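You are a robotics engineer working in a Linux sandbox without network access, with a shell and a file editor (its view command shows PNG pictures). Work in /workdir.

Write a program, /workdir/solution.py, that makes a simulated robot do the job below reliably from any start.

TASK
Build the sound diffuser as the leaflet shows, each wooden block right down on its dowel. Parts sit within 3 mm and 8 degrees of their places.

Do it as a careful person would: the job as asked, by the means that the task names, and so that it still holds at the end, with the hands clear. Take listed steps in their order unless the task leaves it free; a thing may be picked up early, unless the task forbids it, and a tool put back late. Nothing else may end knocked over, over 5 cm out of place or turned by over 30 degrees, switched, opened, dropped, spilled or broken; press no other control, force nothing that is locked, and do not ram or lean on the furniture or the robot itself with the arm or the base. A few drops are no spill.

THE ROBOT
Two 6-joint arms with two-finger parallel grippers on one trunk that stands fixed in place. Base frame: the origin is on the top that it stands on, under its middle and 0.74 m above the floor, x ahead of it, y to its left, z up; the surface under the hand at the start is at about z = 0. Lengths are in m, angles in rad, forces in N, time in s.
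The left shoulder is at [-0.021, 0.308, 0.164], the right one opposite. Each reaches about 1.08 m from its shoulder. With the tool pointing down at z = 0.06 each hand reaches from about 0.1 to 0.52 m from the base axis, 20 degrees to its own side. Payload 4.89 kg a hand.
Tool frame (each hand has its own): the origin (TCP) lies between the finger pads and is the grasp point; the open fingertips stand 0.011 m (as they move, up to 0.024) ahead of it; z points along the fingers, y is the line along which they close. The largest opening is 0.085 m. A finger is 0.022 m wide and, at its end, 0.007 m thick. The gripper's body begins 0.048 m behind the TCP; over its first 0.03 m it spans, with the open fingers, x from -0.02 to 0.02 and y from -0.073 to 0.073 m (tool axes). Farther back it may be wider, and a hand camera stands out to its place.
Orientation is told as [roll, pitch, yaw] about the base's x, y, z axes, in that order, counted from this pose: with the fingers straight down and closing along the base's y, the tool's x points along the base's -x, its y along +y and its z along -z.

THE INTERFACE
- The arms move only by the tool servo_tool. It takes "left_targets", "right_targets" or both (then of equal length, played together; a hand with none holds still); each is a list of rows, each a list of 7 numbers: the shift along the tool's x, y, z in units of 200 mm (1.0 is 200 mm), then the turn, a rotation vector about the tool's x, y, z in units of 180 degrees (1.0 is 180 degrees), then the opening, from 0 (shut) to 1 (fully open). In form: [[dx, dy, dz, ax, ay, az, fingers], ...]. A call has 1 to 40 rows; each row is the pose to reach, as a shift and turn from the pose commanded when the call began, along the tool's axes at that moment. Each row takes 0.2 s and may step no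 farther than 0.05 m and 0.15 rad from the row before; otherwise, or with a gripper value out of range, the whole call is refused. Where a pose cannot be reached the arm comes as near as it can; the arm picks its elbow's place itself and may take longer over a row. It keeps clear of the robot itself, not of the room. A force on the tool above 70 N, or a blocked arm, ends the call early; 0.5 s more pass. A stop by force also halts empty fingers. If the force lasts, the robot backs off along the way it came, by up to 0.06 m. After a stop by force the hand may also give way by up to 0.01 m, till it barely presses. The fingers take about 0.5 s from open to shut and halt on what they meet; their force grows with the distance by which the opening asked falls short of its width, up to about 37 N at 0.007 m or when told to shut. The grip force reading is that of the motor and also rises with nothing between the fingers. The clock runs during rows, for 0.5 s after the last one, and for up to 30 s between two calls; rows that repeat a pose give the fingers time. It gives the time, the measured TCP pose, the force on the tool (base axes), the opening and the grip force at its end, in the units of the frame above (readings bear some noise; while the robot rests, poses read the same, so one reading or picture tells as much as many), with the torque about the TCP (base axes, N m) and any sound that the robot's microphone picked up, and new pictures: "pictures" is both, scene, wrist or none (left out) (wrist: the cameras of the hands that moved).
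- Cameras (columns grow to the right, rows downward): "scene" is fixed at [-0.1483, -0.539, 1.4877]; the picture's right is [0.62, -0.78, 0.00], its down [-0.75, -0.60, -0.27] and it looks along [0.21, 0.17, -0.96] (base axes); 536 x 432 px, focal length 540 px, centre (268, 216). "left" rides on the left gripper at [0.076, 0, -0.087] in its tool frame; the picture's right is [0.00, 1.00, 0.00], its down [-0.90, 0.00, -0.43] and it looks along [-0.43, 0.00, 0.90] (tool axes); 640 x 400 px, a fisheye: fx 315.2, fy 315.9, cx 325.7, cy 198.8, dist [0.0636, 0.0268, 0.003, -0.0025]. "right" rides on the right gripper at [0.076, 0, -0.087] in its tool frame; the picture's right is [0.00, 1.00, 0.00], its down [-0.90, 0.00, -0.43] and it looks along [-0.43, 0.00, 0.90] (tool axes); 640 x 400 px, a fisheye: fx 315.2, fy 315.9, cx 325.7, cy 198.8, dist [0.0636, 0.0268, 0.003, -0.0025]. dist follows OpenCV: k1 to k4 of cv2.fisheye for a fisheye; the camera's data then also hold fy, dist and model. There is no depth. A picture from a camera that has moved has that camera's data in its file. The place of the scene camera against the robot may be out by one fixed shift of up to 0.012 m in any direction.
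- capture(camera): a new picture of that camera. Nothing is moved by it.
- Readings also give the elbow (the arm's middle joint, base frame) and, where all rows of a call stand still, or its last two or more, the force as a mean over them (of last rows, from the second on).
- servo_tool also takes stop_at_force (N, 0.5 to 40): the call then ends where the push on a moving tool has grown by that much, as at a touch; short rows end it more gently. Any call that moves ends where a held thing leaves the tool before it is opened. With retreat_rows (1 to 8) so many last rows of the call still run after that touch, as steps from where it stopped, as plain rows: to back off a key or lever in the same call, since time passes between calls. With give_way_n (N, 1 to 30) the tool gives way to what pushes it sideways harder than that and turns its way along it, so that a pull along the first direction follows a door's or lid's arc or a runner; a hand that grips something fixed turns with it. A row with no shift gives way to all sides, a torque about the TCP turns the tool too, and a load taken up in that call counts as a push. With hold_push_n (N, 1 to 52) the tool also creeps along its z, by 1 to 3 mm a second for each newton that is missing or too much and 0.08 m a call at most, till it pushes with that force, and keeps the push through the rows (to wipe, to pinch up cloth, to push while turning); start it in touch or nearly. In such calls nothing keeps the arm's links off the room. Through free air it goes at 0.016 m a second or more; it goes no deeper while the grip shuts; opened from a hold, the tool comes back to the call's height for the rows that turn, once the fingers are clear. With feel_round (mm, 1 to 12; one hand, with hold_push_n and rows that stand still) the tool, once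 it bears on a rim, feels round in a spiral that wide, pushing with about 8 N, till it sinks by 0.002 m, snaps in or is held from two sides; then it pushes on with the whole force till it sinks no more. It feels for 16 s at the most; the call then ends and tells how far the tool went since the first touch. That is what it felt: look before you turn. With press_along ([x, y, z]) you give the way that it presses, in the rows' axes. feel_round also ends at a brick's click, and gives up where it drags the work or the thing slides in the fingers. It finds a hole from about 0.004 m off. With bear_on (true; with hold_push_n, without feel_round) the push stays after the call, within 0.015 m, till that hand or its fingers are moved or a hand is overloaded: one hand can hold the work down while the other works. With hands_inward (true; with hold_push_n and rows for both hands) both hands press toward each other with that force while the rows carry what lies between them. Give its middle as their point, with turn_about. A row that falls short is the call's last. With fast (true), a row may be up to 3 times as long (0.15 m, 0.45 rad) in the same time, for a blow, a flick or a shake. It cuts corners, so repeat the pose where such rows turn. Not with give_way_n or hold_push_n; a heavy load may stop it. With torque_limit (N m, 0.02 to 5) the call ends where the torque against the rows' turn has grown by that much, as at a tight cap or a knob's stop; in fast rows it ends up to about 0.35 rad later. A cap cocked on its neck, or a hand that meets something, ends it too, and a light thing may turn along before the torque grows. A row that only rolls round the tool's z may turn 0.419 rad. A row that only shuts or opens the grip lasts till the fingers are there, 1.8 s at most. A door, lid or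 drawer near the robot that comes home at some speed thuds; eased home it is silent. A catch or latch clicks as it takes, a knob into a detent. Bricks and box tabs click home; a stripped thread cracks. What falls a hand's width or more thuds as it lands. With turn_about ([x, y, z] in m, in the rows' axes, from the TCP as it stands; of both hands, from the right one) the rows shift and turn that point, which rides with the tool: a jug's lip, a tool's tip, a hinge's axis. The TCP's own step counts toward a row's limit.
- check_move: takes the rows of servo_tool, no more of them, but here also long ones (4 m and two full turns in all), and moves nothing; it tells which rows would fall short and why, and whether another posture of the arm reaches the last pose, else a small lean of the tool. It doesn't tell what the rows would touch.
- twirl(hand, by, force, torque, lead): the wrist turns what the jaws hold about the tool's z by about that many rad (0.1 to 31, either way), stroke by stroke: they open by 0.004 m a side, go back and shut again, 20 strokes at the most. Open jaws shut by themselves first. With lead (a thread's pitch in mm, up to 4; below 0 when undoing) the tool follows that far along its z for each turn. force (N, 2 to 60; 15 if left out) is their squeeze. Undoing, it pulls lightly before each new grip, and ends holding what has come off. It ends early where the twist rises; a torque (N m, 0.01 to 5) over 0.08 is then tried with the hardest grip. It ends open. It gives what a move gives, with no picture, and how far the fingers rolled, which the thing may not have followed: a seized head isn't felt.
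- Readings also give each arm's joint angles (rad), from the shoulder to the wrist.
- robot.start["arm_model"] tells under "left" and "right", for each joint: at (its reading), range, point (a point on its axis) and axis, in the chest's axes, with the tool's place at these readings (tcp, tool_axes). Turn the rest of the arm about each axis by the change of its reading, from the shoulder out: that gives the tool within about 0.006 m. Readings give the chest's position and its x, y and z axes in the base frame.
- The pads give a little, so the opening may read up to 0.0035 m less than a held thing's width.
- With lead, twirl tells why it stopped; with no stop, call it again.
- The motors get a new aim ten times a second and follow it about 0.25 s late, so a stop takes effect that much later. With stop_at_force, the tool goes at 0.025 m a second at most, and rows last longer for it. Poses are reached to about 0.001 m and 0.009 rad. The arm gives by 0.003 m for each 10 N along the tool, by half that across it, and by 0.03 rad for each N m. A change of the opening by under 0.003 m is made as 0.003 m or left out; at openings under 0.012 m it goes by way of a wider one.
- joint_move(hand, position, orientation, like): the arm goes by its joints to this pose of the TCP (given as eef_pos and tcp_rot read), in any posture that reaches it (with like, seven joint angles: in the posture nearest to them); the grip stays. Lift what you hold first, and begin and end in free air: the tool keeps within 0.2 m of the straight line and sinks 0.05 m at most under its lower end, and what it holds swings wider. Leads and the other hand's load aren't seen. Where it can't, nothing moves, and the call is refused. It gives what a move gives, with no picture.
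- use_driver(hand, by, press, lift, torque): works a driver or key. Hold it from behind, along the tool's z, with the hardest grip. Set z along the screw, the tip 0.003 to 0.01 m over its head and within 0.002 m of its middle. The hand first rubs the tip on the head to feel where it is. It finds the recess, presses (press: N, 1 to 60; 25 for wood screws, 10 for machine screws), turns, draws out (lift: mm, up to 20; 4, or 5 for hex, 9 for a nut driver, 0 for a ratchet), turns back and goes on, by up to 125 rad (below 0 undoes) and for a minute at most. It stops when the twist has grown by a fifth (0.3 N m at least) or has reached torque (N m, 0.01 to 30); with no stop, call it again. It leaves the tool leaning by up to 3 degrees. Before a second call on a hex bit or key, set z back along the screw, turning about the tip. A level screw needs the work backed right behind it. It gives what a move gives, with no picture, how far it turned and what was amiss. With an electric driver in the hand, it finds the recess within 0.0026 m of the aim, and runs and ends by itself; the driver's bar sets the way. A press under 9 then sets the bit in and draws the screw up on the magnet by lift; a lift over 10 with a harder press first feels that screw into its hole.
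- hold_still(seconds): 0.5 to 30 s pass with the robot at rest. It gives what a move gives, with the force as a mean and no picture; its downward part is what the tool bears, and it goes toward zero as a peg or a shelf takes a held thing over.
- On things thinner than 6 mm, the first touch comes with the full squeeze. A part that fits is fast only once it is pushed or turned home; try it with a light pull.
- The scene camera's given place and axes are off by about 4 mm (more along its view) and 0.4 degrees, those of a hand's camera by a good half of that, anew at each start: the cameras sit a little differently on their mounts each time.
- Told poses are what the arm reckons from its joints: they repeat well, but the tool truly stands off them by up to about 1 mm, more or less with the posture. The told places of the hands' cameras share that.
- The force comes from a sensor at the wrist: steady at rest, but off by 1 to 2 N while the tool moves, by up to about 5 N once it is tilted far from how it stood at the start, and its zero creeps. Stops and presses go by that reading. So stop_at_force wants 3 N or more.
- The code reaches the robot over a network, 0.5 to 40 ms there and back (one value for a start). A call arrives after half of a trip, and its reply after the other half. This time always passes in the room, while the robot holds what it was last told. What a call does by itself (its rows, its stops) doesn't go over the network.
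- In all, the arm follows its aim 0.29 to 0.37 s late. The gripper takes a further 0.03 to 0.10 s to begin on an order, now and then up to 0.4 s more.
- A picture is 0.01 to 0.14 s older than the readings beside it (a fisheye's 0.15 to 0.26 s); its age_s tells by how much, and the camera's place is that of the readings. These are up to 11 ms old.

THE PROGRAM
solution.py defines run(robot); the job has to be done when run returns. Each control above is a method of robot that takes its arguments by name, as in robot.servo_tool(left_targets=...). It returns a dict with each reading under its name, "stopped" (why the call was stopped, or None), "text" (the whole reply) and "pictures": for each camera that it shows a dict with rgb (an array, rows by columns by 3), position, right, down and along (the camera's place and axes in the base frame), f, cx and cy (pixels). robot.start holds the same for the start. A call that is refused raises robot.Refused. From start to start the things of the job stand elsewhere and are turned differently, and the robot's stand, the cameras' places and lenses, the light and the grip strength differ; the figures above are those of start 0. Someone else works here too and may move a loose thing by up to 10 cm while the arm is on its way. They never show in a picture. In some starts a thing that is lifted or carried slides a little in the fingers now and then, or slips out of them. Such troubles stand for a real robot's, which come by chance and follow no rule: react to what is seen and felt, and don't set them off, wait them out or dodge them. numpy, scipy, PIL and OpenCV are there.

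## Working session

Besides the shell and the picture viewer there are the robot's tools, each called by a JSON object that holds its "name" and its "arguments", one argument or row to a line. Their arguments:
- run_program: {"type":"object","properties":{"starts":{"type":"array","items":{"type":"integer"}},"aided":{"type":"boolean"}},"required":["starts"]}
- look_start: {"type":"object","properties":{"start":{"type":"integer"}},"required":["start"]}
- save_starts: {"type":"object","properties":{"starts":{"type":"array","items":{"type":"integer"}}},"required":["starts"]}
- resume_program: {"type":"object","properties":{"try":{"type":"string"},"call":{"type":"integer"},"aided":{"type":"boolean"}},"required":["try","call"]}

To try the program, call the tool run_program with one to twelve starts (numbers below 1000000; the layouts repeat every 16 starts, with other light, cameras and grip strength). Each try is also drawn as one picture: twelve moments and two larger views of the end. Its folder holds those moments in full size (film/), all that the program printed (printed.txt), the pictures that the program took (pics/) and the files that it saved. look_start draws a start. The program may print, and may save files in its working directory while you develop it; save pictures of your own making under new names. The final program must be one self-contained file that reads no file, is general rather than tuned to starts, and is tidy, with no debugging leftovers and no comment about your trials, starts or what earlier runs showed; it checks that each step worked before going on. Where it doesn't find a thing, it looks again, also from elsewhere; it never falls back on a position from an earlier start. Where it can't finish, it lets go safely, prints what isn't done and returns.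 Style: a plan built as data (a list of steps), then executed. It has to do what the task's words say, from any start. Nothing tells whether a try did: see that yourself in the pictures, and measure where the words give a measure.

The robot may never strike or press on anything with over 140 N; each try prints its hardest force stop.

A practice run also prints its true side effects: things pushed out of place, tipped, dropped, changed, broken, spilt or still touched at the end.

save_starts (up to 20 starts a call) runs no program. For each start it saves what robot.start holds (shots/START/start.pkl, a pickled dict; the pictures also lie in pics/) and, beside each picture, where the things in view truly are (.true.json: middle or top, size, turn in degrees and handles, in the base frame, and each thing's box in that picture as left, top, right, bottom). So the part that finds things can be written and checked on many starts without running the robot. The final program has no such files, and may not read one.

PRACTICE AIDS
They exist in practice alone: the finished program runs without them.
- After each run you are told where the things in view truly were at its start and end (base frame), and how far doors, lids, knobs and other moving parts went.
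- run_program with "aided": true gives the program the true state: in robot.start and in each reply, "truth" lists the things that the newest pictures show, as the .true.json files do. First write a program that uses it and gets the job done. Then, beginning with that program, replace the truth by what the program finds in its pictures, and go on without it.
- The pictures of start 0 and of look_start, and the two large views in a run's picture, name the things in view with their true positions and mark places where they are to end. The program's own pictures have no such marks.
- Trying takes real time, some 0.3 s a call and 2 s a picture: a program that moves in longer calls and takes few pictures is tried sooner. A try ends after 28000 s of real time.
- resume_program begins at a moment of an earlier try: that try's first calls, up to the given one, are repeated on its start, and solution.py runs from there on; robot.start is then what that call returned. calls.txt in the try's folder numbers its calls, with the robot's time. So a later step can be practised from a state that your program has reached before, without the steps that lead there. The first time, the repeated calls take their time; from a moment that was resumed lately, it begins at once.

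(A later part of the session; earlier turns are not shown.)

```bash
cd /workdir; cat src/30_see.py src/35_board.py src/38_blocks.py
```

```text
# ------------------------------------------------------------------ pictures

BENCH_MIDDLE = 0.27  # ahead of the robot
HUE_WEIGHTS = np.array([[1 / 3, 1, 0], [1 / 3, -1, 1], [1 / 3, 0, -1]], np.float32)
Fit = namedtuple("Fit", "pose support points pixels normals")


class View:
    """A picture from a hand's fisheye camera, with the boxes of the robot that block its sight."""

    def __init__(self, picture, mount, blinds, things):
        axes = np.column_stack([picture["right"], picture["down"], picture["along"]])
        self.told = pose(picture["position"], Rotation.from_matrix(axes).as_rotvec())
        self.pose = self.told @ mount
        self.focal = np.array([picture["f"], picture["fy"]])
        self.centre = np.array([picture["cx"], picture["cy"]])
        self.lens = np.append(picture["dist"][::-1], 1)
        self.rgb = np.asarray(picture["rgb"], np.float32)
        self.blinds = blinds
        bench = level_grid((BENCH_MIDDLE, self.eye[1]), 0.4, 0.0, 0.015)[:, 13:-13].reshape(-1, 3)
        shown = self.sees(bench, things)
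        self.bench = np.median(tint(self.colours(bench[shown] if shown.any() else bench)), axis=0)

    @property
    def eye(self):
        return self.pose[:3, 3]

    def project(self, points):
        local = into(self.pose, points)
        angle = np.arctan2(length(local[..., :2]), local[..., 2])
        return unit(local[..., :2]) * (angle * np.polyval(self.lens, angle ** 2))[..., None] * self.focal + self.centre

    def on_level(self, pixels, z):
        """Where the rays through these pixels meet a level plane."""
        plane = (pixels - self.centre) / self.focal
        angle = length(plane)
        for _ in range(10):
            angle = length(plane) / np.polyval(self.lens, angle ** 2)
        rays = np.append(unit(plane) * np.sin(angle)[..., None], np.cos(angle)[..., None], axis=-1) @ self.pose[:3, :3].T
        return self.eye + rays * (z - self.eye[2]) / np.minimum(rays[..., 2:], -0.05)

    def frames(self, points):
        pixels = self.project(points)
        ahead = into(self.pose, points)[..., 2] > 0
        return ahead & ((pixels > 3) & (pixels < np.array(self.rgb.shape[1::-1]) - 4)).all(-1)

    def sees(self, points, boxes=()):
        return self.frames(points) & ~hidden(self.eye, points, [*self.blinds, *boxes])

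    def sample(self, pixels):
        grid = pixels.reshape(len(pixels), -1, 2).astype(np.float32)
        colours = cv2.remap(self.rgb, grid, None, cv2.INTER_LINEAR, borderMode=cv2.BORDER_REPLICATE)
        return colours.reshape(pixels.shape[:-1] + (3,))

    def colours(self, points):
        return self.sample(self.project(points))

    def tints(self, points):
        """Tints against the bench's, which takes out the light and the camera's cast."""
        return tint(self.colours(points)) - self.bench


def level_grid(centre, radius, z, step):
    axis = np.arange(-radius, radius, step)
    return np.stack(np.broadcast_arrays(centre[0] + axis, centre[1] + axis[:, None], z), axis=-1)


def tint(colours):
    """Red against green, green against blue, and brightness, as logarithms."""
    red, green, blue = np.moveaxis(np.log(colours + 4), -1, 0)
    return np.stack([red - green, green - blue, np.log(colours.mean(-1) + 4)], axis=-1)


def contrast(a, b):
    """How unlike two colours are, for their brightness; a change of hue counts more than one of shade."""
    return length((a - b) @ HUE_WEIGHTS) / ((a + b).mean(-1) / 2 + 25)


def edge_pieces(start, end, piece=0.012):
    """A straight edge, short of its corners, as pieces of five points each."""
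    size = length(end - start)
    count = max(int(round((size - 0.005) / piece)), 1)
    margin = 0.0025 / size
    return (start + (end - start) * np.linspace(margin, 1 - margin, 5 * count)[:, None]).reshape(count, 5, 3)


def ring_pieces(corners, piece):
    return np.concatenate([edge_pieces(a, b, piece) for a, b in zip(corners, np.roll(corners, 1, axis=0))])


def block_outline(solid, eye, piece=0.012):
    """The silhouette of a block and the edges of its upper face, as the eye sees them; the edges are eased."""
    sights = unit(into(solid.pose, eye) - np.concatenate([np.diag(solid.half), -np.diag(solid.half)]))
    facing = {(axis, sign): sign * sights[axis + 3 * (sign < 0), axis] for axis in range(3) for sign in (1, -1)}
    edges = []
    for axis, first, second in product(range(3), (1, -1), (1, -1)):
        faces = ((axis + 1) % 3, first), ((axis + 2) % 3, second)
        shown = [facing[face] > 0.13 for face in faces]
        if shown[0] != shown[1] or all(shown) and any(sign * solid.pose[2, a] > 0.7 for a, sign in faces):
            bulge = unit(np.ones(2) if all(shown) else abs(np.array([facing[face] for face in faces[::-1]])))
            half = solid.half - EASING * np.roll([0, *(1 - bulge)], axis)
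            edges.append(out_of(solid.pose, edge_pieces(*[np.roll([end, first, second], axis) * half for end in (-1, 1)], piece)))
    return np.concatenate(edges)


def shrunk(boxes):
    return [Box(b.pose, b.half - 0.001) for b in boxes]


def fit_outline(view, frame, edges, solids, others, reach):
    """Move a thing's pose till its edges lie on edges of the picture.

    The edges and the thing's own solids are given in its frame. The reach tells how far it may
    shift and turn along its own axes. The support is the share of its visible edges that were found.
    """
    reach = np.array(reach, float)
    free = np.nonzero(reach)[0]
    for coarse in (True, False, False):
        points = edges[view.sees(out_of(frame, edges), shrunk(moved(frame, solids)) + others).all(-1)]
        if len(points) < 6:
            return Fit(frame, 0.0, points[:0, 2], np.zeros((0, 2)), np.zeros((0, 2)))
        pixels = view.project(out_of(frame, points))
        normals = unit(np.gradient(pixels, axis=1))[..., ::-1] * [1, -1]
        nudged = [view.project(out_of(frame @ pose(*np.split(step, 2)), points[:, 2])) for step in 1e-3 * np.diag(reach)[free]]
        slopes = 1e3 * ((nudged - pixels[:, 2]) * normals[:, 2]).sum(-1).T  # pixels per whole reach
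        span = min(abs(slopes).sum(-1).max() + 3, 45) if coarse else 3.5
        offsets = np.arange(-round(span) - 1, round(span) + 1.1, 0.5)
        profiles = view.sample(pixels[:, :, None] + offsets[:, None] * normals[:, :, None]).mean(1)
        strength, offsets = contrast(profiles[:, 4:], profiles[:, :-4]), offsets[2:-2]
        if coarse:
            change = best_alignment(strength, offsets, slopes)
        else:
            found, weights = nearest_edges(strength, offsets)
            change = np.zeros(len(free))
            for _ in range(8):
                trust = weights / (1 + ((slopes @ change - found) / 0.6) ** 2)
                change = np.linalg.solve(slopes.T * trust @ slopes + 0.2 * np.eye(len(free)), slopes.T * trust @ found)
        step = np.zeros(6)
        step[free] = change * reach[free]
        frame = frame @ pose(*np.split(step, 2))
    good = (weights > 0.42) & (abs(slopes @ change - found) < 0.9)
    marks = pixels[:, 2] + found[:, None] * normals[:, 2]
    return Fit(frame, good.mean(), points[good, 2], marks[good], normals[good, 2])


def best_alignment(strength, offsets, slopes):
    """Try all changes of pose on a grid; return the one that lays most pieces on edges."""
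    peaks = strength / (strength + 0.08) * (strength >= ndimage.maximum_filter1d(strength, 3, axis=1))
    votes = ndimage.gaussian_filter1d(peaks, 2.0, axis=1)
    counts = np.minimum(np.percentile(abs(slopes), 90, axis=0).astype(int), 16)
    grid = np.stack(np.meshgrid(*[np.arange(-n, n + 1) / max(n, 1) for n in counts]), axis=-1).reshape(-1, len(counts))
    index = np.clip(np.rint((grid @ slopes.T - offsets[0]) * 2).astype(int), 0, len(offsets) - 1)
    scores = votes[np.arange(len(votes)), index].sum(-1)
    return grid[np.argmax(scores * (1 - 0.04 * (grid ** 2).sum(-1)))]


def nearest_edges(strength, offsets):
    """For each piece, the offset of the edge that is most likely its own, and a weight for it."""
    before, here, after = strength[:, :-2], strength[:, 1:-1], strength[:, 2:]
    worth = here / (here + 0.08) * ((here > before) & (here >= after) & (here > 0.035))
    at = np.arange(len(here)), np.argmax(worth * np.exp(-offsets[1:-1] ** 2 / 6), axis=1)
    fine = 0.25 * (after[at] - before[at]) / np.maximum(2 * here[at] - before[at] - after[at], 1e-6)
    return offsets[1:-1][at[1]] + np.clip(fine, -0.25, 0.25), worth[at]


# ------------------------------------------------------------------ the board


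def cell_pose(cell, z):
    return pose(((cell[0] - 2) * PITCH, (cell[1] - 1.5) * PITCH, z))


def block_half(wood):
    return np.array([SIDE, SIDE, HEIGHT[wood]]) / 2


def seat(cell, wood):
    """The middle of a block that is right down on its dowel, in the board's frame."""
    return cell_pose(cell, FLOOR + HEIGHT[wood] / 2)


def board_solids(built):
    """The tray, the tab and the blocks that are in place, in the board's frame."""
    return [box(np.eye(4), RIM * [-1, -1, 0], RIM),
            box(np.eye(4), (-TAB[0], -TAB[1], 0), (TAB[0], -RIM[1], TAB[2]))] \
        + [Box(seat(cell, wood), block_half(wood)) for cell, wood in built.items()]


def board_outline(built, eye):
    """The rim's outer edge, the free dowels' tops and the upper edges of the blocks in place."""
    edges = [ring_pieces(RIM * CORNERS, 0.02)]
    angles = np.linspace(0, 2 * np.pi, 30, endpoint=False).reshape(6, 5)
    ring = DOWEL_RADIUS * np.stack([np.cos(angles), np.sin(angles), 0 * angles], axis=-1)
    for cell in CELLS:
        if cell in built:
            pieces = block_outline(Box(seat(cell, built[cell]), block_half(built[cell])), eye)
            edges.append(pieces[pieces[:, 0, 2] > FLOOR + HEIGHT[built[cell]] - 0.02])
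        else:
            edges.append(out_of(cell_pose(cell, DOWEL_TOP - CHAMFER), ring))
    return np.concatenate(edges)


def fit_board(view, board, built, others, reach):
    return fit_outline(view, board, board_outline(built, into(board, view.eye)), board_solids(built), others, reach)


def tab_poses(view, half_length):
    """Where a teal tab of this size may lie: x along it, either way round."""
    points = level_grid(view.eye, 0.6, TAB[2], 0.002)
    tints = view.tints(points)
    for limit in (-0.55, -0.42, -0.32):
        labels, _ = ndimage.label(view.frames(points) & (tints[..., 0] < limit) & (tints[..., 1] > -0.65))
        for number in np.nonzero(np.bincount(labels.ravel())[1:] > 40)[0] + 1:
            centre, size, degrees = cv2.minAreaRect(points[labels == number][:, :2].astype(np.float32))
            if abs(half_length - max(size) / 2) < 0.01 and min(size) < 0.04:
                yaw = np.radians(degrees + 90 * (size[1] > size[0]))
                yield from (on_table(*centre, yaw), on_table(*centre, yaw + np.pi))


def find_board(view, built):
    """The board's pose, if the picture shows it."""
    guesses = [tab @ pose((0, (RIM[1] + TAB[1]) / 2, 0)) for tab in tab_poses(view, TAB[0])]
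    fits = [fit_board(view, guess, built, [], (0.01, 0.008, 0, 0, 0, 0.06)) for guess in guesses]
    fits = [fit for fit in fits if fit.support > 0.7 and len(fit.points) > 60]
    return max(fits, key=lambda fit: fit.support).pose if fits else None


def calibrate(views, fits, guess):
    """From several fits of the board, find how the camera truly sits on its mount, and the board's pose."""
    def misses(values):
        board = guess @ on_table(*values[6:])
        result = [values[:6] * [1, 1, 0.5, 0.5, 0.5, 0.5] / 0.004]
        for view, fit in zip(views, fits):
            view.pose = view.told @ pose(values[:3], values[3:6])
            result.append(((view.project(out_of(board, fit.points)) - fit.pixels) * fit.normals).sum(-1))
        return np.concatenate(result)

    values = least_squares(misses, np.zeros(9), x_scale=1e-3, loss="soft_l1", f_scale=0.3).x
    return pose(values[:3], values[3:6]), guess @ on_table(*values[6:]), np.median(abs(misses(values)))


# ------------------------------------------------------------------ the leaflet

INKS = {"maple": (0.1, 0.3, -0.4), "cherry": (0.5, 0.45, -0.75),
        "padauk": (0.8, 0.05, -1.05), "walnut": (0.2, 0.05, -1.3)}  # tints against the paper's
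Leaflet = namedtuple("Leaflet", "solid pattern")


def find_leaflet(view, others):
    """Find the leaflet by its view from above and read the wood of each cell, if the picture shows it."""
    page = pose(turn=(np.pi / 2 - PAGE_LEAN, 0, 0))

    def printed(points):
        return out_of(page, points * [PRINT_SCALE, PRINT_SCALE, 0] + [0, PRINT_HEIGHT, 0])

    middles = np.array([cell_pose(cell, 0)[:3, 3] for cell in CELLS])
    squares = [ring_pieces(middle + CORNERS * PITCH / 2, PITCH) for middle in middles]
    edges = printed(np.concatenate([ring_pieces(RIM * CORNERS, 0.02), *squares]))
    tab = printed(np.array([0, -(RIM[1] + TAB[1]) / 2, 0]))
    for guess in tab_poses(view, TAB[0] * PRINT_SCALE):
        guess = guess @ pose((0, -tab[1], 0))
        if into(guess @ page, view.eye)[2] < 0.1:
            continue
        fit = fit_outline(view, guess, edges, [], others, (0.006, 0.008, 0, 0, 0, 0.12))
        spots = out_of(fit.pose, printed(middles[:, None] + CORNERS * PITCH / 5))
        margin = out_of(fit.pose, printed(CORNERS * [RIM[0] + 0.012, PITCH, 0]))
        if fit.support < 0.75 or not view.sees(spots, others).all():
            continue
        tints = tint(view.colours(spots)) - np.median(tint(view.colours(margin)), axis=0)
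        misses = length((np.median(tints, axis=1)[:, None] - np.array(list(INKS.values()))) * [1, 1, 0.6])
        nearest, second = np.sort(misses)[:, :2].T
        if (nearest < 0.55 * second).all():
            woods = [list(INKS)[n] for n in misses.argmin(axis=1)]
            return Leaflet(box(fit.pose @ page, *PAGE), dict(zip(CELLS, woods)))
    return None


# ------------------------------------------------------------------ the loose blocks

TOP_TINTS = {"maple": (-0.27, -0.17, 0.48), "cherry": (0.11, 0.07, 0.14),
             "padauk": (0.42, -0.27, -0.13), "walnut": (-0.06, -0.25, -0.42)}
SIDE_TINTS = {"maple": (0.04, -0.04, -0.4), "cherry": (0.36, 0.24, -0.8),
              "padauk": (0.74, -0.12, -1.1), "walnut": (0.17, -0.07, -1.4)}
SHADOW = np.array([-0.15, -0.25, -0.8])  # what the hand's shadow adds to a tint
LYING = pose(turn=(0, np.pi / 2, 0))


@dataclass(eq=False)
class Block:
    """A loose block. Its frame lies in its middle, with z along its length."""
    wood: str
    pose: np.ndarray
    merit: float = 0.0  # how well the picture agreed
    distance: float = 1.0  # from the camera that measured it
    doubtful: bool = False  # seen badly, or not where it was

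    @property
    def solid(self):
        return Box(self.pose, block_half(self.wood))

    @property
    def upright(self):
        return self.pose[2, 2] > 0.9


def tint_miss(tints, expected):
    """How far tints lie from the expected one, given that they may be in shadow."""
    off, weights = tints - expected, np.array([1, 1, 0.4])
    shade = np.clip((off * SHADOW) @ weights ** 2 / (SHADOW ** 2 @ weights ** 2), 0, 1.3)
    return length((off - shade[..., None] * SHADOW) * weights) + 0.08 * shade


def top_candidates(view, centre, radius, wood, lying):
    """Poses at which the picture, laid flat at the height of such a block's top, shows a rectangle of its size."""
    step, height = 0.002, SIDE if lying else HEIGHT[wood]
    points = level_grid(centre, radius, height, step)
    colours = cv2.GaussianBlur(view.colours(points), (0, 0), 0.6)
    likely = view.frames(points) & (tint_miss(tint(cv2.blur(colours, (9, 9))) - view.bench, TOP_TINTS[wood]) < 0.3)
    rows, columns = np.nonzero(likely)
    if not len(rows):
        return []
    slopes = [cv2.Sobel(colours @ HUE_WEIGHTS, -1, *way, scale=0.25) / (colours.mean(-1, keepdims=True) + 25)
              for way in ((1, 0), (0, 1))]
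    yaws = np.radians(np.arange(0, 180, 6))
    halves = np.array([HEIGHT[wood] if lying else SIDE, SIDE]) / 2 / step
    edges = []
    for yaw in yaws:
        across = length(slopes[0] * np.cos(yaw, dtype="f") + slopes[1] * np.sin(yaw, dtype="f"))
        along = length(slopes[1] * np.cos(yaw, dtype="f") - slopes[0] * np.sin(yaw, dtype="f"))
        edges.append(np.pad(np.maximum(across - along, 0) / (across + 0.06), 32))
    scores = []
    for n, yaw in enumerate(yaws if lying else yaws[:15]):
        sides = []
        for axis, sign in product((0, 1), (1, -1)):
            normal = np.array([np.cos(yaw + axis * np.pi / 2), np.sin(yaw + axis * np.pi / 2)])
            spots = sign * halves[axis] * normal + np.linspace(-0.75, 0.75, 6)[:, None] * halves[1 - axis] * normal[::-1] * [-1, 1]
            strength = edges[(n + 15 * axis) % 30]
            sides.append(np.mean([strength[rows + dy, columns + dx] for dx, dy in np.rint(spots).astype(int) + 32], axis=0))
        scores.append((np.mean(sides, axis=0) + np.min(sides, axis=0)) / 2)
    best = np.zeros(likely.shape)
    best[likely] = np.max(scores, axis=0)
    peaks = ((best == ndimage.maximum_filter(best, 9)) & (best > 0.24))[likely]
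    return [on_table(*point[:2], yaw, height / 2) @ (LYING if lying else np.eye(4))
            for point, yaw in zip(points[likely][peaks], yaws[np.argmax(scores, axis=0)[peaks]])]


def judge_block(view, wood, frame, others, reach, colour_weight=1.0):
    """Fit a block that rests on the bench to the picture, and tell how well edges and colours agree."""
    level = on_table(*frame[:2, 3], np.arctan2(-frame[0, 1], frame[1, 1]))
    solid = Box(np.linalg.inv(level) @ frame, block_half(wood))
    fit = fit_outline(view, level, block_outline(solid, into(level, view.eye)), [solid], others, (reach, reach, 0, 0, 0, 30 * reach))
    frame, misses = fit.pose @ solid.pose, []
    for axis, sign in product(range(3), (1, -1)):
        spots = out_of(frame, np.roll(CORNERS[:, ::-1] * [sign, 0.55, 0.55], axis, axis=1) * solid.half)
        normal = sign * frame[:3, axis]
        shown = view.sees(spots, others)
        if normal[2] > 0.9 and shown.sum() < 3:
            return Block(wood, frame)
        if unit(view.eye - spots.mean(0)) @ normal > 0.2 and shown.any():
            expected = TOP_TINTS[wood] if normal[2] > 0.9 else SIDE_TINTS[wood]
            misses.append(tint_miss(view.tints(spots[shown]), expected).mean() * (1 if normal[2] > 0.9 else 0.6))
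    return Block(wood, frame, fit.support - colour_weight * max(misses, default=1), length(view.eye - frame[:3, 3]))


def fit_block(view, wood, frame, others, reach):
    """Fit a block in any pose to the picture; the reach is along its own axes."""
    edges = into(frame, block_outline(Box(frame, block_half(wood)), view.eye, 0.007))
    return fit_outline(view, frame, edges, [Box(np.eye(4), block_half(wood))], others, reach)


def find_blocks(view, centre, radius, fixed, lying=False):
    """The blocks that the picture shows on the bench round this place, among the fixed things."""
    guesses = [(wood, frame) for wood in HEIGHT for flat in {False, lying}
               for frame in top_candidates(view, centre, radius, wood, flat)]
    waiting = [judge_block(view, wood, frame, fixed, 0.003) for wood, frame in guesses if frame[0, 3] > -0.1]
    found = []
    for block in sorted(waiting, key=lambda block: -block.merit):
        others = fixed + [other.solid for other in found]
        if block.merit > 0.25 and box_gaps(*stacked([block.solid]), others)[0] > -0.004:
            block = judge_block(view, block.wood, block.pose, others, 0.002)
            block.doubtful = block.merit < 0.37 + 0.8 * block.distance
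            if block.merit > 0.5:
                found.append(block)
    return found
```

```bash
cd /workdir; cat src/40_plan.py
```

```text
# ------------------------------------------------------------------ what is known of the bench

KIT_TOP = FLOOR + max(HEIGHT.values())
BENCH_TOP = box(np.eye(4), (-1, -2, -1), (2, 2, 0))
ROOM_TOP = 0.3  # no thing on the bench is taken to be higher


def slab(top, near=-1.0, right=-2.0, left=2.0):
    return box(np.eye(4), (near, right, -0.5), (2, left, top))


class Bench:
    """The board, the leaflet and the blocks, as last seen."""

    def __init__(self):
        self.board = self.leaflet = None
        self.built = {}  # wood by cell
        self.blocks = []
        self.extent = []  # the places where the kit's things have been seen

    def fixed(self, built=None):
        return (moved(self.board, board_solids(built or self.built)) if self.board is not None else []) \
            + ([self.leaflet.solid] if self.leaflet else [])

    def things(self, but=None):
        return self.fixed() + [block.solid for block in self.blocks if block is not but]

    def sure(self):
        return [block for block in self.blocks if not block.doubtful]

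    def beside(self, margin, top):
        """The bench to both sides of the kit, where other people's things stand."""
        ys = [y for _, y in self.extent]
        return [slab(top, left=min(ys) - margin), slab(top, right=max(ys) + margin)] if ys else [slab(top)]

    def unknown(self):
        """Where the hands must not go, for not having been looked at."""
        return self.beside(0.2, ROOM_TOP) + ([] if self.leaflet else [slab(ROOM_TOP, near=0.42)])

    def lacking(self, wood):
        """How many blocks of this wood are neither in place nor in sight."""
        wanted = list(self.leaflet.pattern.values()).count(wood) - list(self.built.values()).count(wood)
        return wanted - sum(block.wood == wood for block in self.sure())


# ------------------------------------------------------------------ planning

GRIP_DEPTH = 0.020  # fingertips stay over a neighbour of the next lower wood
PICK_OPENING, RELEASE_OPENING = 0.058, 0.052
TILTS = (0.0, -0.2, 0.2, -0.4, 0.4, -0.6, 0.6, -0.8, 0.8, -1.0, 1.0)
REST = np.array([-2.2, 0.0, 1.4, 1.4, np.pi / 2, -1.0])
CAMERA, SIGHT = np.array([0.076, 0, -0.087]), unit(np.array([-0.4, 0, 0.92]))  # in the tool's frame
FLIP = pose(turn=(np.pi, 0, 0))

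# Take the block, whose frame is start, to end with the tool at this tilt; cell is None for a place on the bench.
Move = namedtuple("Move", "arm block tilt start end cell")


def grasp_of(wood, tilt):
    """The tool's pose in the frame of a block that it holds by its top, closing along the block's y."""
    pad = 0.009  # from the fingertip to the middle of the grip
    depth = GRIP_DEPTH - pad * np.cos(tilt) - 0.011 * abs(np.sin(tilt))
    return tool_pose((0, 0, HEIGHT[wood] / 2 - depth), 0, tilt) @ pose((0, 0, pad - fingertip(SIDE)))


def quarters(frame):
    return np.array([frame @ pose(turn=(0, 0, n * np.pi / 2)) for n in range(4)])


def hover(arm, tcps, on_board):
    """The poses above these at which the hand and its block clear the whole kit.

    Close to the arm's own base, the way up from the bench slants as the hand leans, round the shoulder.
    """
    slanted = (length(tcps[..., :2, 3] - arm.base[:2]) < 0.18) & (not on_board)
    result = raised(tcps, KIT_TOP + 0.02)
    result[..., :2, 3] -= 0.11 * tcps[..., :2, 2] * slanted[..., None]
    return result


class Planner:
    """Chooses grasps, places to look from and ways through the air. It moves nothing."""

    def __init__(self, arms, bench):
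        self.arms, self.bench = arms, bench
        self.refused = []  # arms and poses that the robot turned down

    def other(self, arm):
        return next(other for other in self.arms if other is not arm)

    def other_links(self, arm):
        """The other arm's links, once it is at rest."""
        other = self.other(arm)
        return other.links() if other.resting else other.posture(self.rest_joints(other))[1]

    def shoulder_range(self, arm, obstacles):
        """How far the shoulder can swing either way from the board; tall blocks near the base stand in its way."""
        tall = [solid for solid in obstacles if apart(solid.pose, pose(arm.base)) < 0.25 and solid.half[2] > 0.03]
        if not tall:
            return -np.pi, np.pi
        pans = np.linspace(-np.pi, np.pi, 127)
        free = arm.link_gaps(np.array([(pan, -0.3, *REST[2:]) for pan in pans]), tall) > 0.004
        x, y, _ = (self.bench.board[:3, 3] - arm.base) * arm.mirror
        stretches = ndimage.label(free)[0]
        return pans[stretches == stretches[np.argmax(free & (pans > np.arctan2(y, x) - 0.5))]][[0, -1]]

    def rest_joints(self, arm):
        return np.append(max(REST[0], self.shoulder_range(arm, self.bench.things())[0] + 0.15), REST[1:])

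    def change_cost(self, arm):
        return 0.5 * (not self.other(arm).resting) + 0.3 * (not arm.calibrated)

    def body_costs(self, arm, tcps, obstacles):
        """How awkward each pose is for the arm itself; infinite where it cannot be taken."""
        joints = arm.joints_for(tcps)
        gaps = arm.body_gaps(joints, self.other_links(arm))
        if (gaps > 0).any():
            gaps[gaps > 0] = np.minimum(gaps[gaps > 0], arm.link_gaps(joints[gaps > 0], obstacles) - 0.004)
            low, high = self.shoulder_range(arm, obstacles)
            gaps[(joints[:, 0] < low - 0.1) | (joints[:, 0] > high + 0.1)] = -1
        for side, tcp in self.refused:
            gaps[(side == arm.side) & (abs(tcps - tcp).max(axis=(1, 2)) < 0.02)] = -1
        return np.where(gaps > 0, 25 * np.maximum(0.02 - gaps, 0), np.inf)

    def options(self, arm, wood, frames, obstacles, on_board, tilts=TILTS):
        """The cost of coming down with each tilt (rows) on each frame of a block (columns); infinite if it cannot be done."""
        grasps = np.repeat([grasp_of(wood, tilt) for tilt in tilts], len(frames), axis=0)
        tcps = np.tile(frames, (len(tilts), 1, 1)) @ grasps
        rises = hover(arm, tcps, on_board) - tcps
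        hand = hand_boxes(RELEASE_OPENING if on_board else PICK_OPENING)
        costs = np.zeros(len(tcps))
        for share in (0, 1, 0.25, 0.5, 0.75):
            alive = np.isfinite(costs)
            if alive.any():
                poses = tcps[alive] + share * rises[alive]
                cost = self.body_costs(arm, poses, obstacles)
                if share and not on_board:
                    cost[tool_gaps(poses @ np.linalg.inv(grasps[alive]), [Box(np.eye(4), block_half(wood))], obstacles) < 0] = np.inf
                costs[alive] = np.maximum(costs[alive], cost)
        alive = np.isfinite(costs)
        if alive.any():
            gaps = tool_gaps(tcps[alive], hand, obstacles + [BENCH_TOP] + self.bench.unknown())
            bulk = tool_gaps(tcps[alive], hand[:3], obstacles + [BENCH_TOP])
            strays = tool_gaps(tcps[alive], hand, self.bench.beside(0.07, KIT_TOP))
            costs[alive] += np.where(gaps > 0.003, 30 * np.maximum(0.012 - gaps, 0), np.inf) \
                + 25 * np.maximum(0.02 - bulk, 0) + np.clip(-30 * strays, 0, 1.5)
        return costs.reshape(len(tilts), -1) + [[0.5 * abs(tilt) + 0.15 * (tilt > 0.3)] for tilt in tilts]

    def best_frame(self, move, frames, on_board):
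        """The frame for the block that suits the move's arm and tilt best, or None."""
        costs = self.options(move.arm, move.block.wood, frames, self.bench.things(move.block), on_board, [move.tilt])[0]
        return frames[costs.argmin()] if np.isfinite(costs).any() else None

    def cheapest(self, block, starts, ends, cell, obstacles):
        """The best move of the block from one of the starts to one of the ends, with its cost."""
        best = np.inf, None
        for arm in self.arms:
            picks = self.options(arm, block.wood, starts, obstacles, False)
            if np.isfinite(picks).any():
                puts = self.options(arm, block.wood, ends, obstacles, cell is not None)
                costs = picks.min(axis=1) + puts.min(axis=1) + self.change_cost(arm)
                n = np.argmin(costs)
                if costs[n] < best[0]:
                    best = costs[n], Move(arm, block, TILTS[n], starts[picks[n].argmin()], ends[puts[n].argmin()], cell)
        return best

    def can_take(self, wood, frame, obstacles, on_board=False):
        return any(np.isfinite(self.options(arm, wood, quarters(frame), obstacles, on_board)).any() for arm in self.arms)

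    def next_move(self, wood, cell):
        """The move that fills the cell, or else one that must come before it."""
        bench = self.bench
        place = bench.board @ seat(cell, wood)
        blocks = [block for block in bench.sure() if block.wood == wood]
        for block in blocks:
            if not block.upright:
                return self.set_aside(block)

        def to_place(block, frame):
            return self.cheapest(block, quarters(frame), quarters(place), cell, bench.things(block))

        moves = [to_place(block, block.pose) for block in blocks]
        moves = [(cost + self.convenience(move.start), move) for cost, move in moves if move]
        if moves:
            move = min(moves, key=lambda choice: choice[0])[1]
            return self.rescue(move) or move
        for block in blocks:
            move = self.set_aside(block, lambda spot: to_place(block, spot)[1])
            if move:
                return move
        return self.clear_way(wood, [(place, None)] + [(block.pose, block) for block in blocks])

    def convenience(self, frame):
        """Blocks that lie far from the board, or behind a shoulder, are best taken early."""
        arm = min(self.arms, key=lambda arm: length(arm.base - self.bench.board[:3, 3]))
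        x, y, _ = (frame[:3, 3] - arm.base) * arm.mirror
        return 1.5 * (min(np.arctan2(y, x), 0) - apart(frame, self.bench.board))

    def rescue(self, move):
        """Set aside a block that the shoulder could no longer swing to after this move."""
        bench = self.bench
        now, then, finally_ = (bench.fixed(built) for built in (None, {**bench.built, move.cell: move.block.wood}, bench.leaflet.pattern))
        if all(np.allclose(self.shoulder_range(arm, now), self.shoulder_range(arm, then)) for arm in self.arms):
            return None
        for block in bench.blocks:
            if block is not move.block and block.upright and not self.can_take(block.wood, block.pose, then):
                rescue = self.set_aside(block, lambda spot: self.can_take(block.wood, spot, finally_))
                if rescue:
                    return rescue
        return None

    def clear_way(self, wood, stations):
        """Set aside a loose block that keeps the hand from one of these stations."""
        for frame, own in stations:
            if self.can_take(wood, frame, self.bench.things(own), not own):
                continue
            frames = quarters(frame)
            costs = np.array([self.options(arm, wood, frames, self.bench.fixed(), not own) for arm in self.arms])
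            for index in np.argsort(costs, axis=None)[:np.isfinite(costs).sum()]:
                _, tilt, quarter = np.unravel_index(index, costs.shape)
                hand = moved(frames[quarter] @ grasp_of(wood, TILTS[tilt]), hand_boxes(PICK_OPENING))
                for block in self.bench.blocks:
                    if block is not own and box_gaps(*stacked([block.solid]), hand)[0] < 0.005:
                        move = self.set_aside(block, lambda spot: apart(spot, frame) > 0.17)
                        if move:
                            return move
        return None

    def free_spots(self, block, lying):
        """Frames for the block on the kit's part of the bench, those with most room first."""
        (near, right), (far, left) = np.min(self.bench.extent, axis=0), np.max(self.bench.extent, axis=0)
        height = (SIDE if lying else HEIGHT[block.wood]) / 2
        points = np.array(list(product(np.arange(near, far, 0.03), np.arange(right, left, 0.03), [height])))
        bases = [rod_box(arm.base * [1, 1, 0], arm.base, 0.13) for arm in self.arms] + [rod_box(*rod) for rod in TRUNK]
        room = point_gaps(points, self.bench.things(block) + bases).min(axis=1)
        worth = np.minimum(room, 0.12) - 0.05 * length(points - block.pose[:3, 3])
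        worth[room < 0.035 + lying * HEIGHT[block.wood] / 2] = -1
        spots = []
        while worth.max() > -1 and len(spots) < 16:
            point = points[np.argmax(worth)]
            worth[length(points - point) < 0.05] = -1
            spots.append([pose(point, (0, 0, yaw)) for yaw in np.radians(np.arange(0, 360, 45))])
        return np.array(spots).reshape(-1, 4, 4) @ (LYING if lying else np.eye(4))

    def set_aside(self, block, suits=None):
        """A move to a free spot that suits. A lying block is stood up; one on its head is laid down first."""
        on_head = block.pose[2, 2] < -0.9
        starts = quarters(block.pose @ FLIP if on_head else block.pose)
        spots = self.free_spots(block, on_head)
        if on_head:
            spots = np.concatenate([quarters(spot)[::2] for spot in spots])
        for _ in range(12):
            move = self.cheapest(block, starts, spots, None, self.bench.things(block))[1] if len(spots) else None
            if not move or not suits or suits(move.end):
                return move
            spots = spots[length(spots[:, :2, 3] - move.end[:2, 3]) > 0.01]
        return None

    def viewpoints(self, target, distance, earlier, arms, sight):
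        """Arms and poses from which to look at the target along the sight, the best first and unlike the earlier ones."""
        bench, choices = self.bench, []
        yaws, tilts, ranges = np.array(list(product(np.radians(np.arange(0, 360, 30)), (0.25, -0.05, 0.55, 0.85, -0.4), (1, 1.35)))).T
        tcps = np.array([tool_pose((0, 0, 0), yaw, tilt) for yaw, tilt in zip(yaws, tilts)])
        sights = tcps[:, :3, :3] @ SIGHT
        eyes = target - distance * ranges[:, None] * sights
        tcps[:, :3, 3] = eyes - tcps[:, :3, :3] @ CAMERA
        patch = level_grid(target, 0.11, target[2], 0.05).reshape(-1, 3)
        for arm in arms:
            free = tool_gaps(tcps, arm.boxes(), bench.things() + bench.unknown() + [slab(KIT_TOP)]) > 0.02
            costs = self.body_costs(arm, tcps, bench.things()) + self.change_cost(arm) + 2 * (ranges - sights @ sight)
            for n in np.nonzero(free & np.isfinite(costs))[0]:
                joints = arm.joints_for(tcps[n])
                rods = arm.posture(joints)[1][:-1] + self.other_links(arm) + TRUNK
                cost = costs[n] + 0.08 * length(joints - arm.joints())
                cost += 3 * hidden(eyes[n], patch, [rod_box(*rod) for rod in rods] + bench.fixed()[2:]).mean()
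                cost += sum(np.exp(-(length(view.eye - eyes[n]) / 0.08) ** 2)
                            + 0.5 * np.exp(-length(view.pose[:3, 0] - tcps[n, :3, 1]) ** 2) for view in earlier[-4:])
                choices.append((cost, arm, tcps[n]))
        return [choice[1:] for choice in sorted(choices, key=lambda choice: choice[0])]

    def route(self, arm, goal):
        """The tool poses, one a row, of a way through the air to these joint angles; None if there is none."""
        start, links, things, carried = arm.joints(), self.other(arm).links(), self.bench.things(), arm.boxes()
        air = things + self.bench.unknown() + [slab(KIT_TOP)]

        def gaps(joints):
            return np.array([arm.body_gaps(joints, links) - 0.005, arm.link_gaps(joints, things) - 0.003,
                             tool_gaps(arm.posture(joints)[0], carried, air) - 0.008])

        def lifted(joints, by):
            higher = arm.joints_for(raised(arm.posture(joints)[0], by))
            return higher + 2 * np.pi * np.round((joints - higher) / (2 * np.pi))

        least = np.minimum(gaps(np.array([start, goal])).min(axis=1) - 0.001, 0)
        rolls = [roll for roll in goal[5] + 2 * np.pi * np.arange(-1, 2) if abs(roll) < 4.8]
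        ends = [np.append(goal[:5], roll) for roll in sorted(rolls, key=lambda roll: abs(roll - start[5]))]
        ways = [[end] for end in ends[:1]]
        for end in ends:
            ways += [[lifted((start + end) / 2, by), end] for by in (0.05, 0.12, 0.22)]
            ways += [[lifted(start, by), lifted(end, by), end] for by in (0.06, 0.15, 0.28)]
        chance = np.random.default_rng(0)
        for end in ends * 40:
            vias = [np.array([joints[0], 0.15, 1.6, 1.75, np.pi / 2, joints[5]]) + chance.normal(size=6) * 0.25
                    for joints in (start, end)]
            ways += [[np.mean(vias, axis=0), end], [*vias, end]]
        for way in ways:
            if np.isfinite(way).all():
                joints = np.concatenate([swing(arm, a, b) for a, b in zip([start] + way, way)])
                if (gaps(joints).min(axis=1) > least).all():
                    return list(arm.posture(joints)[0])
        return None
```

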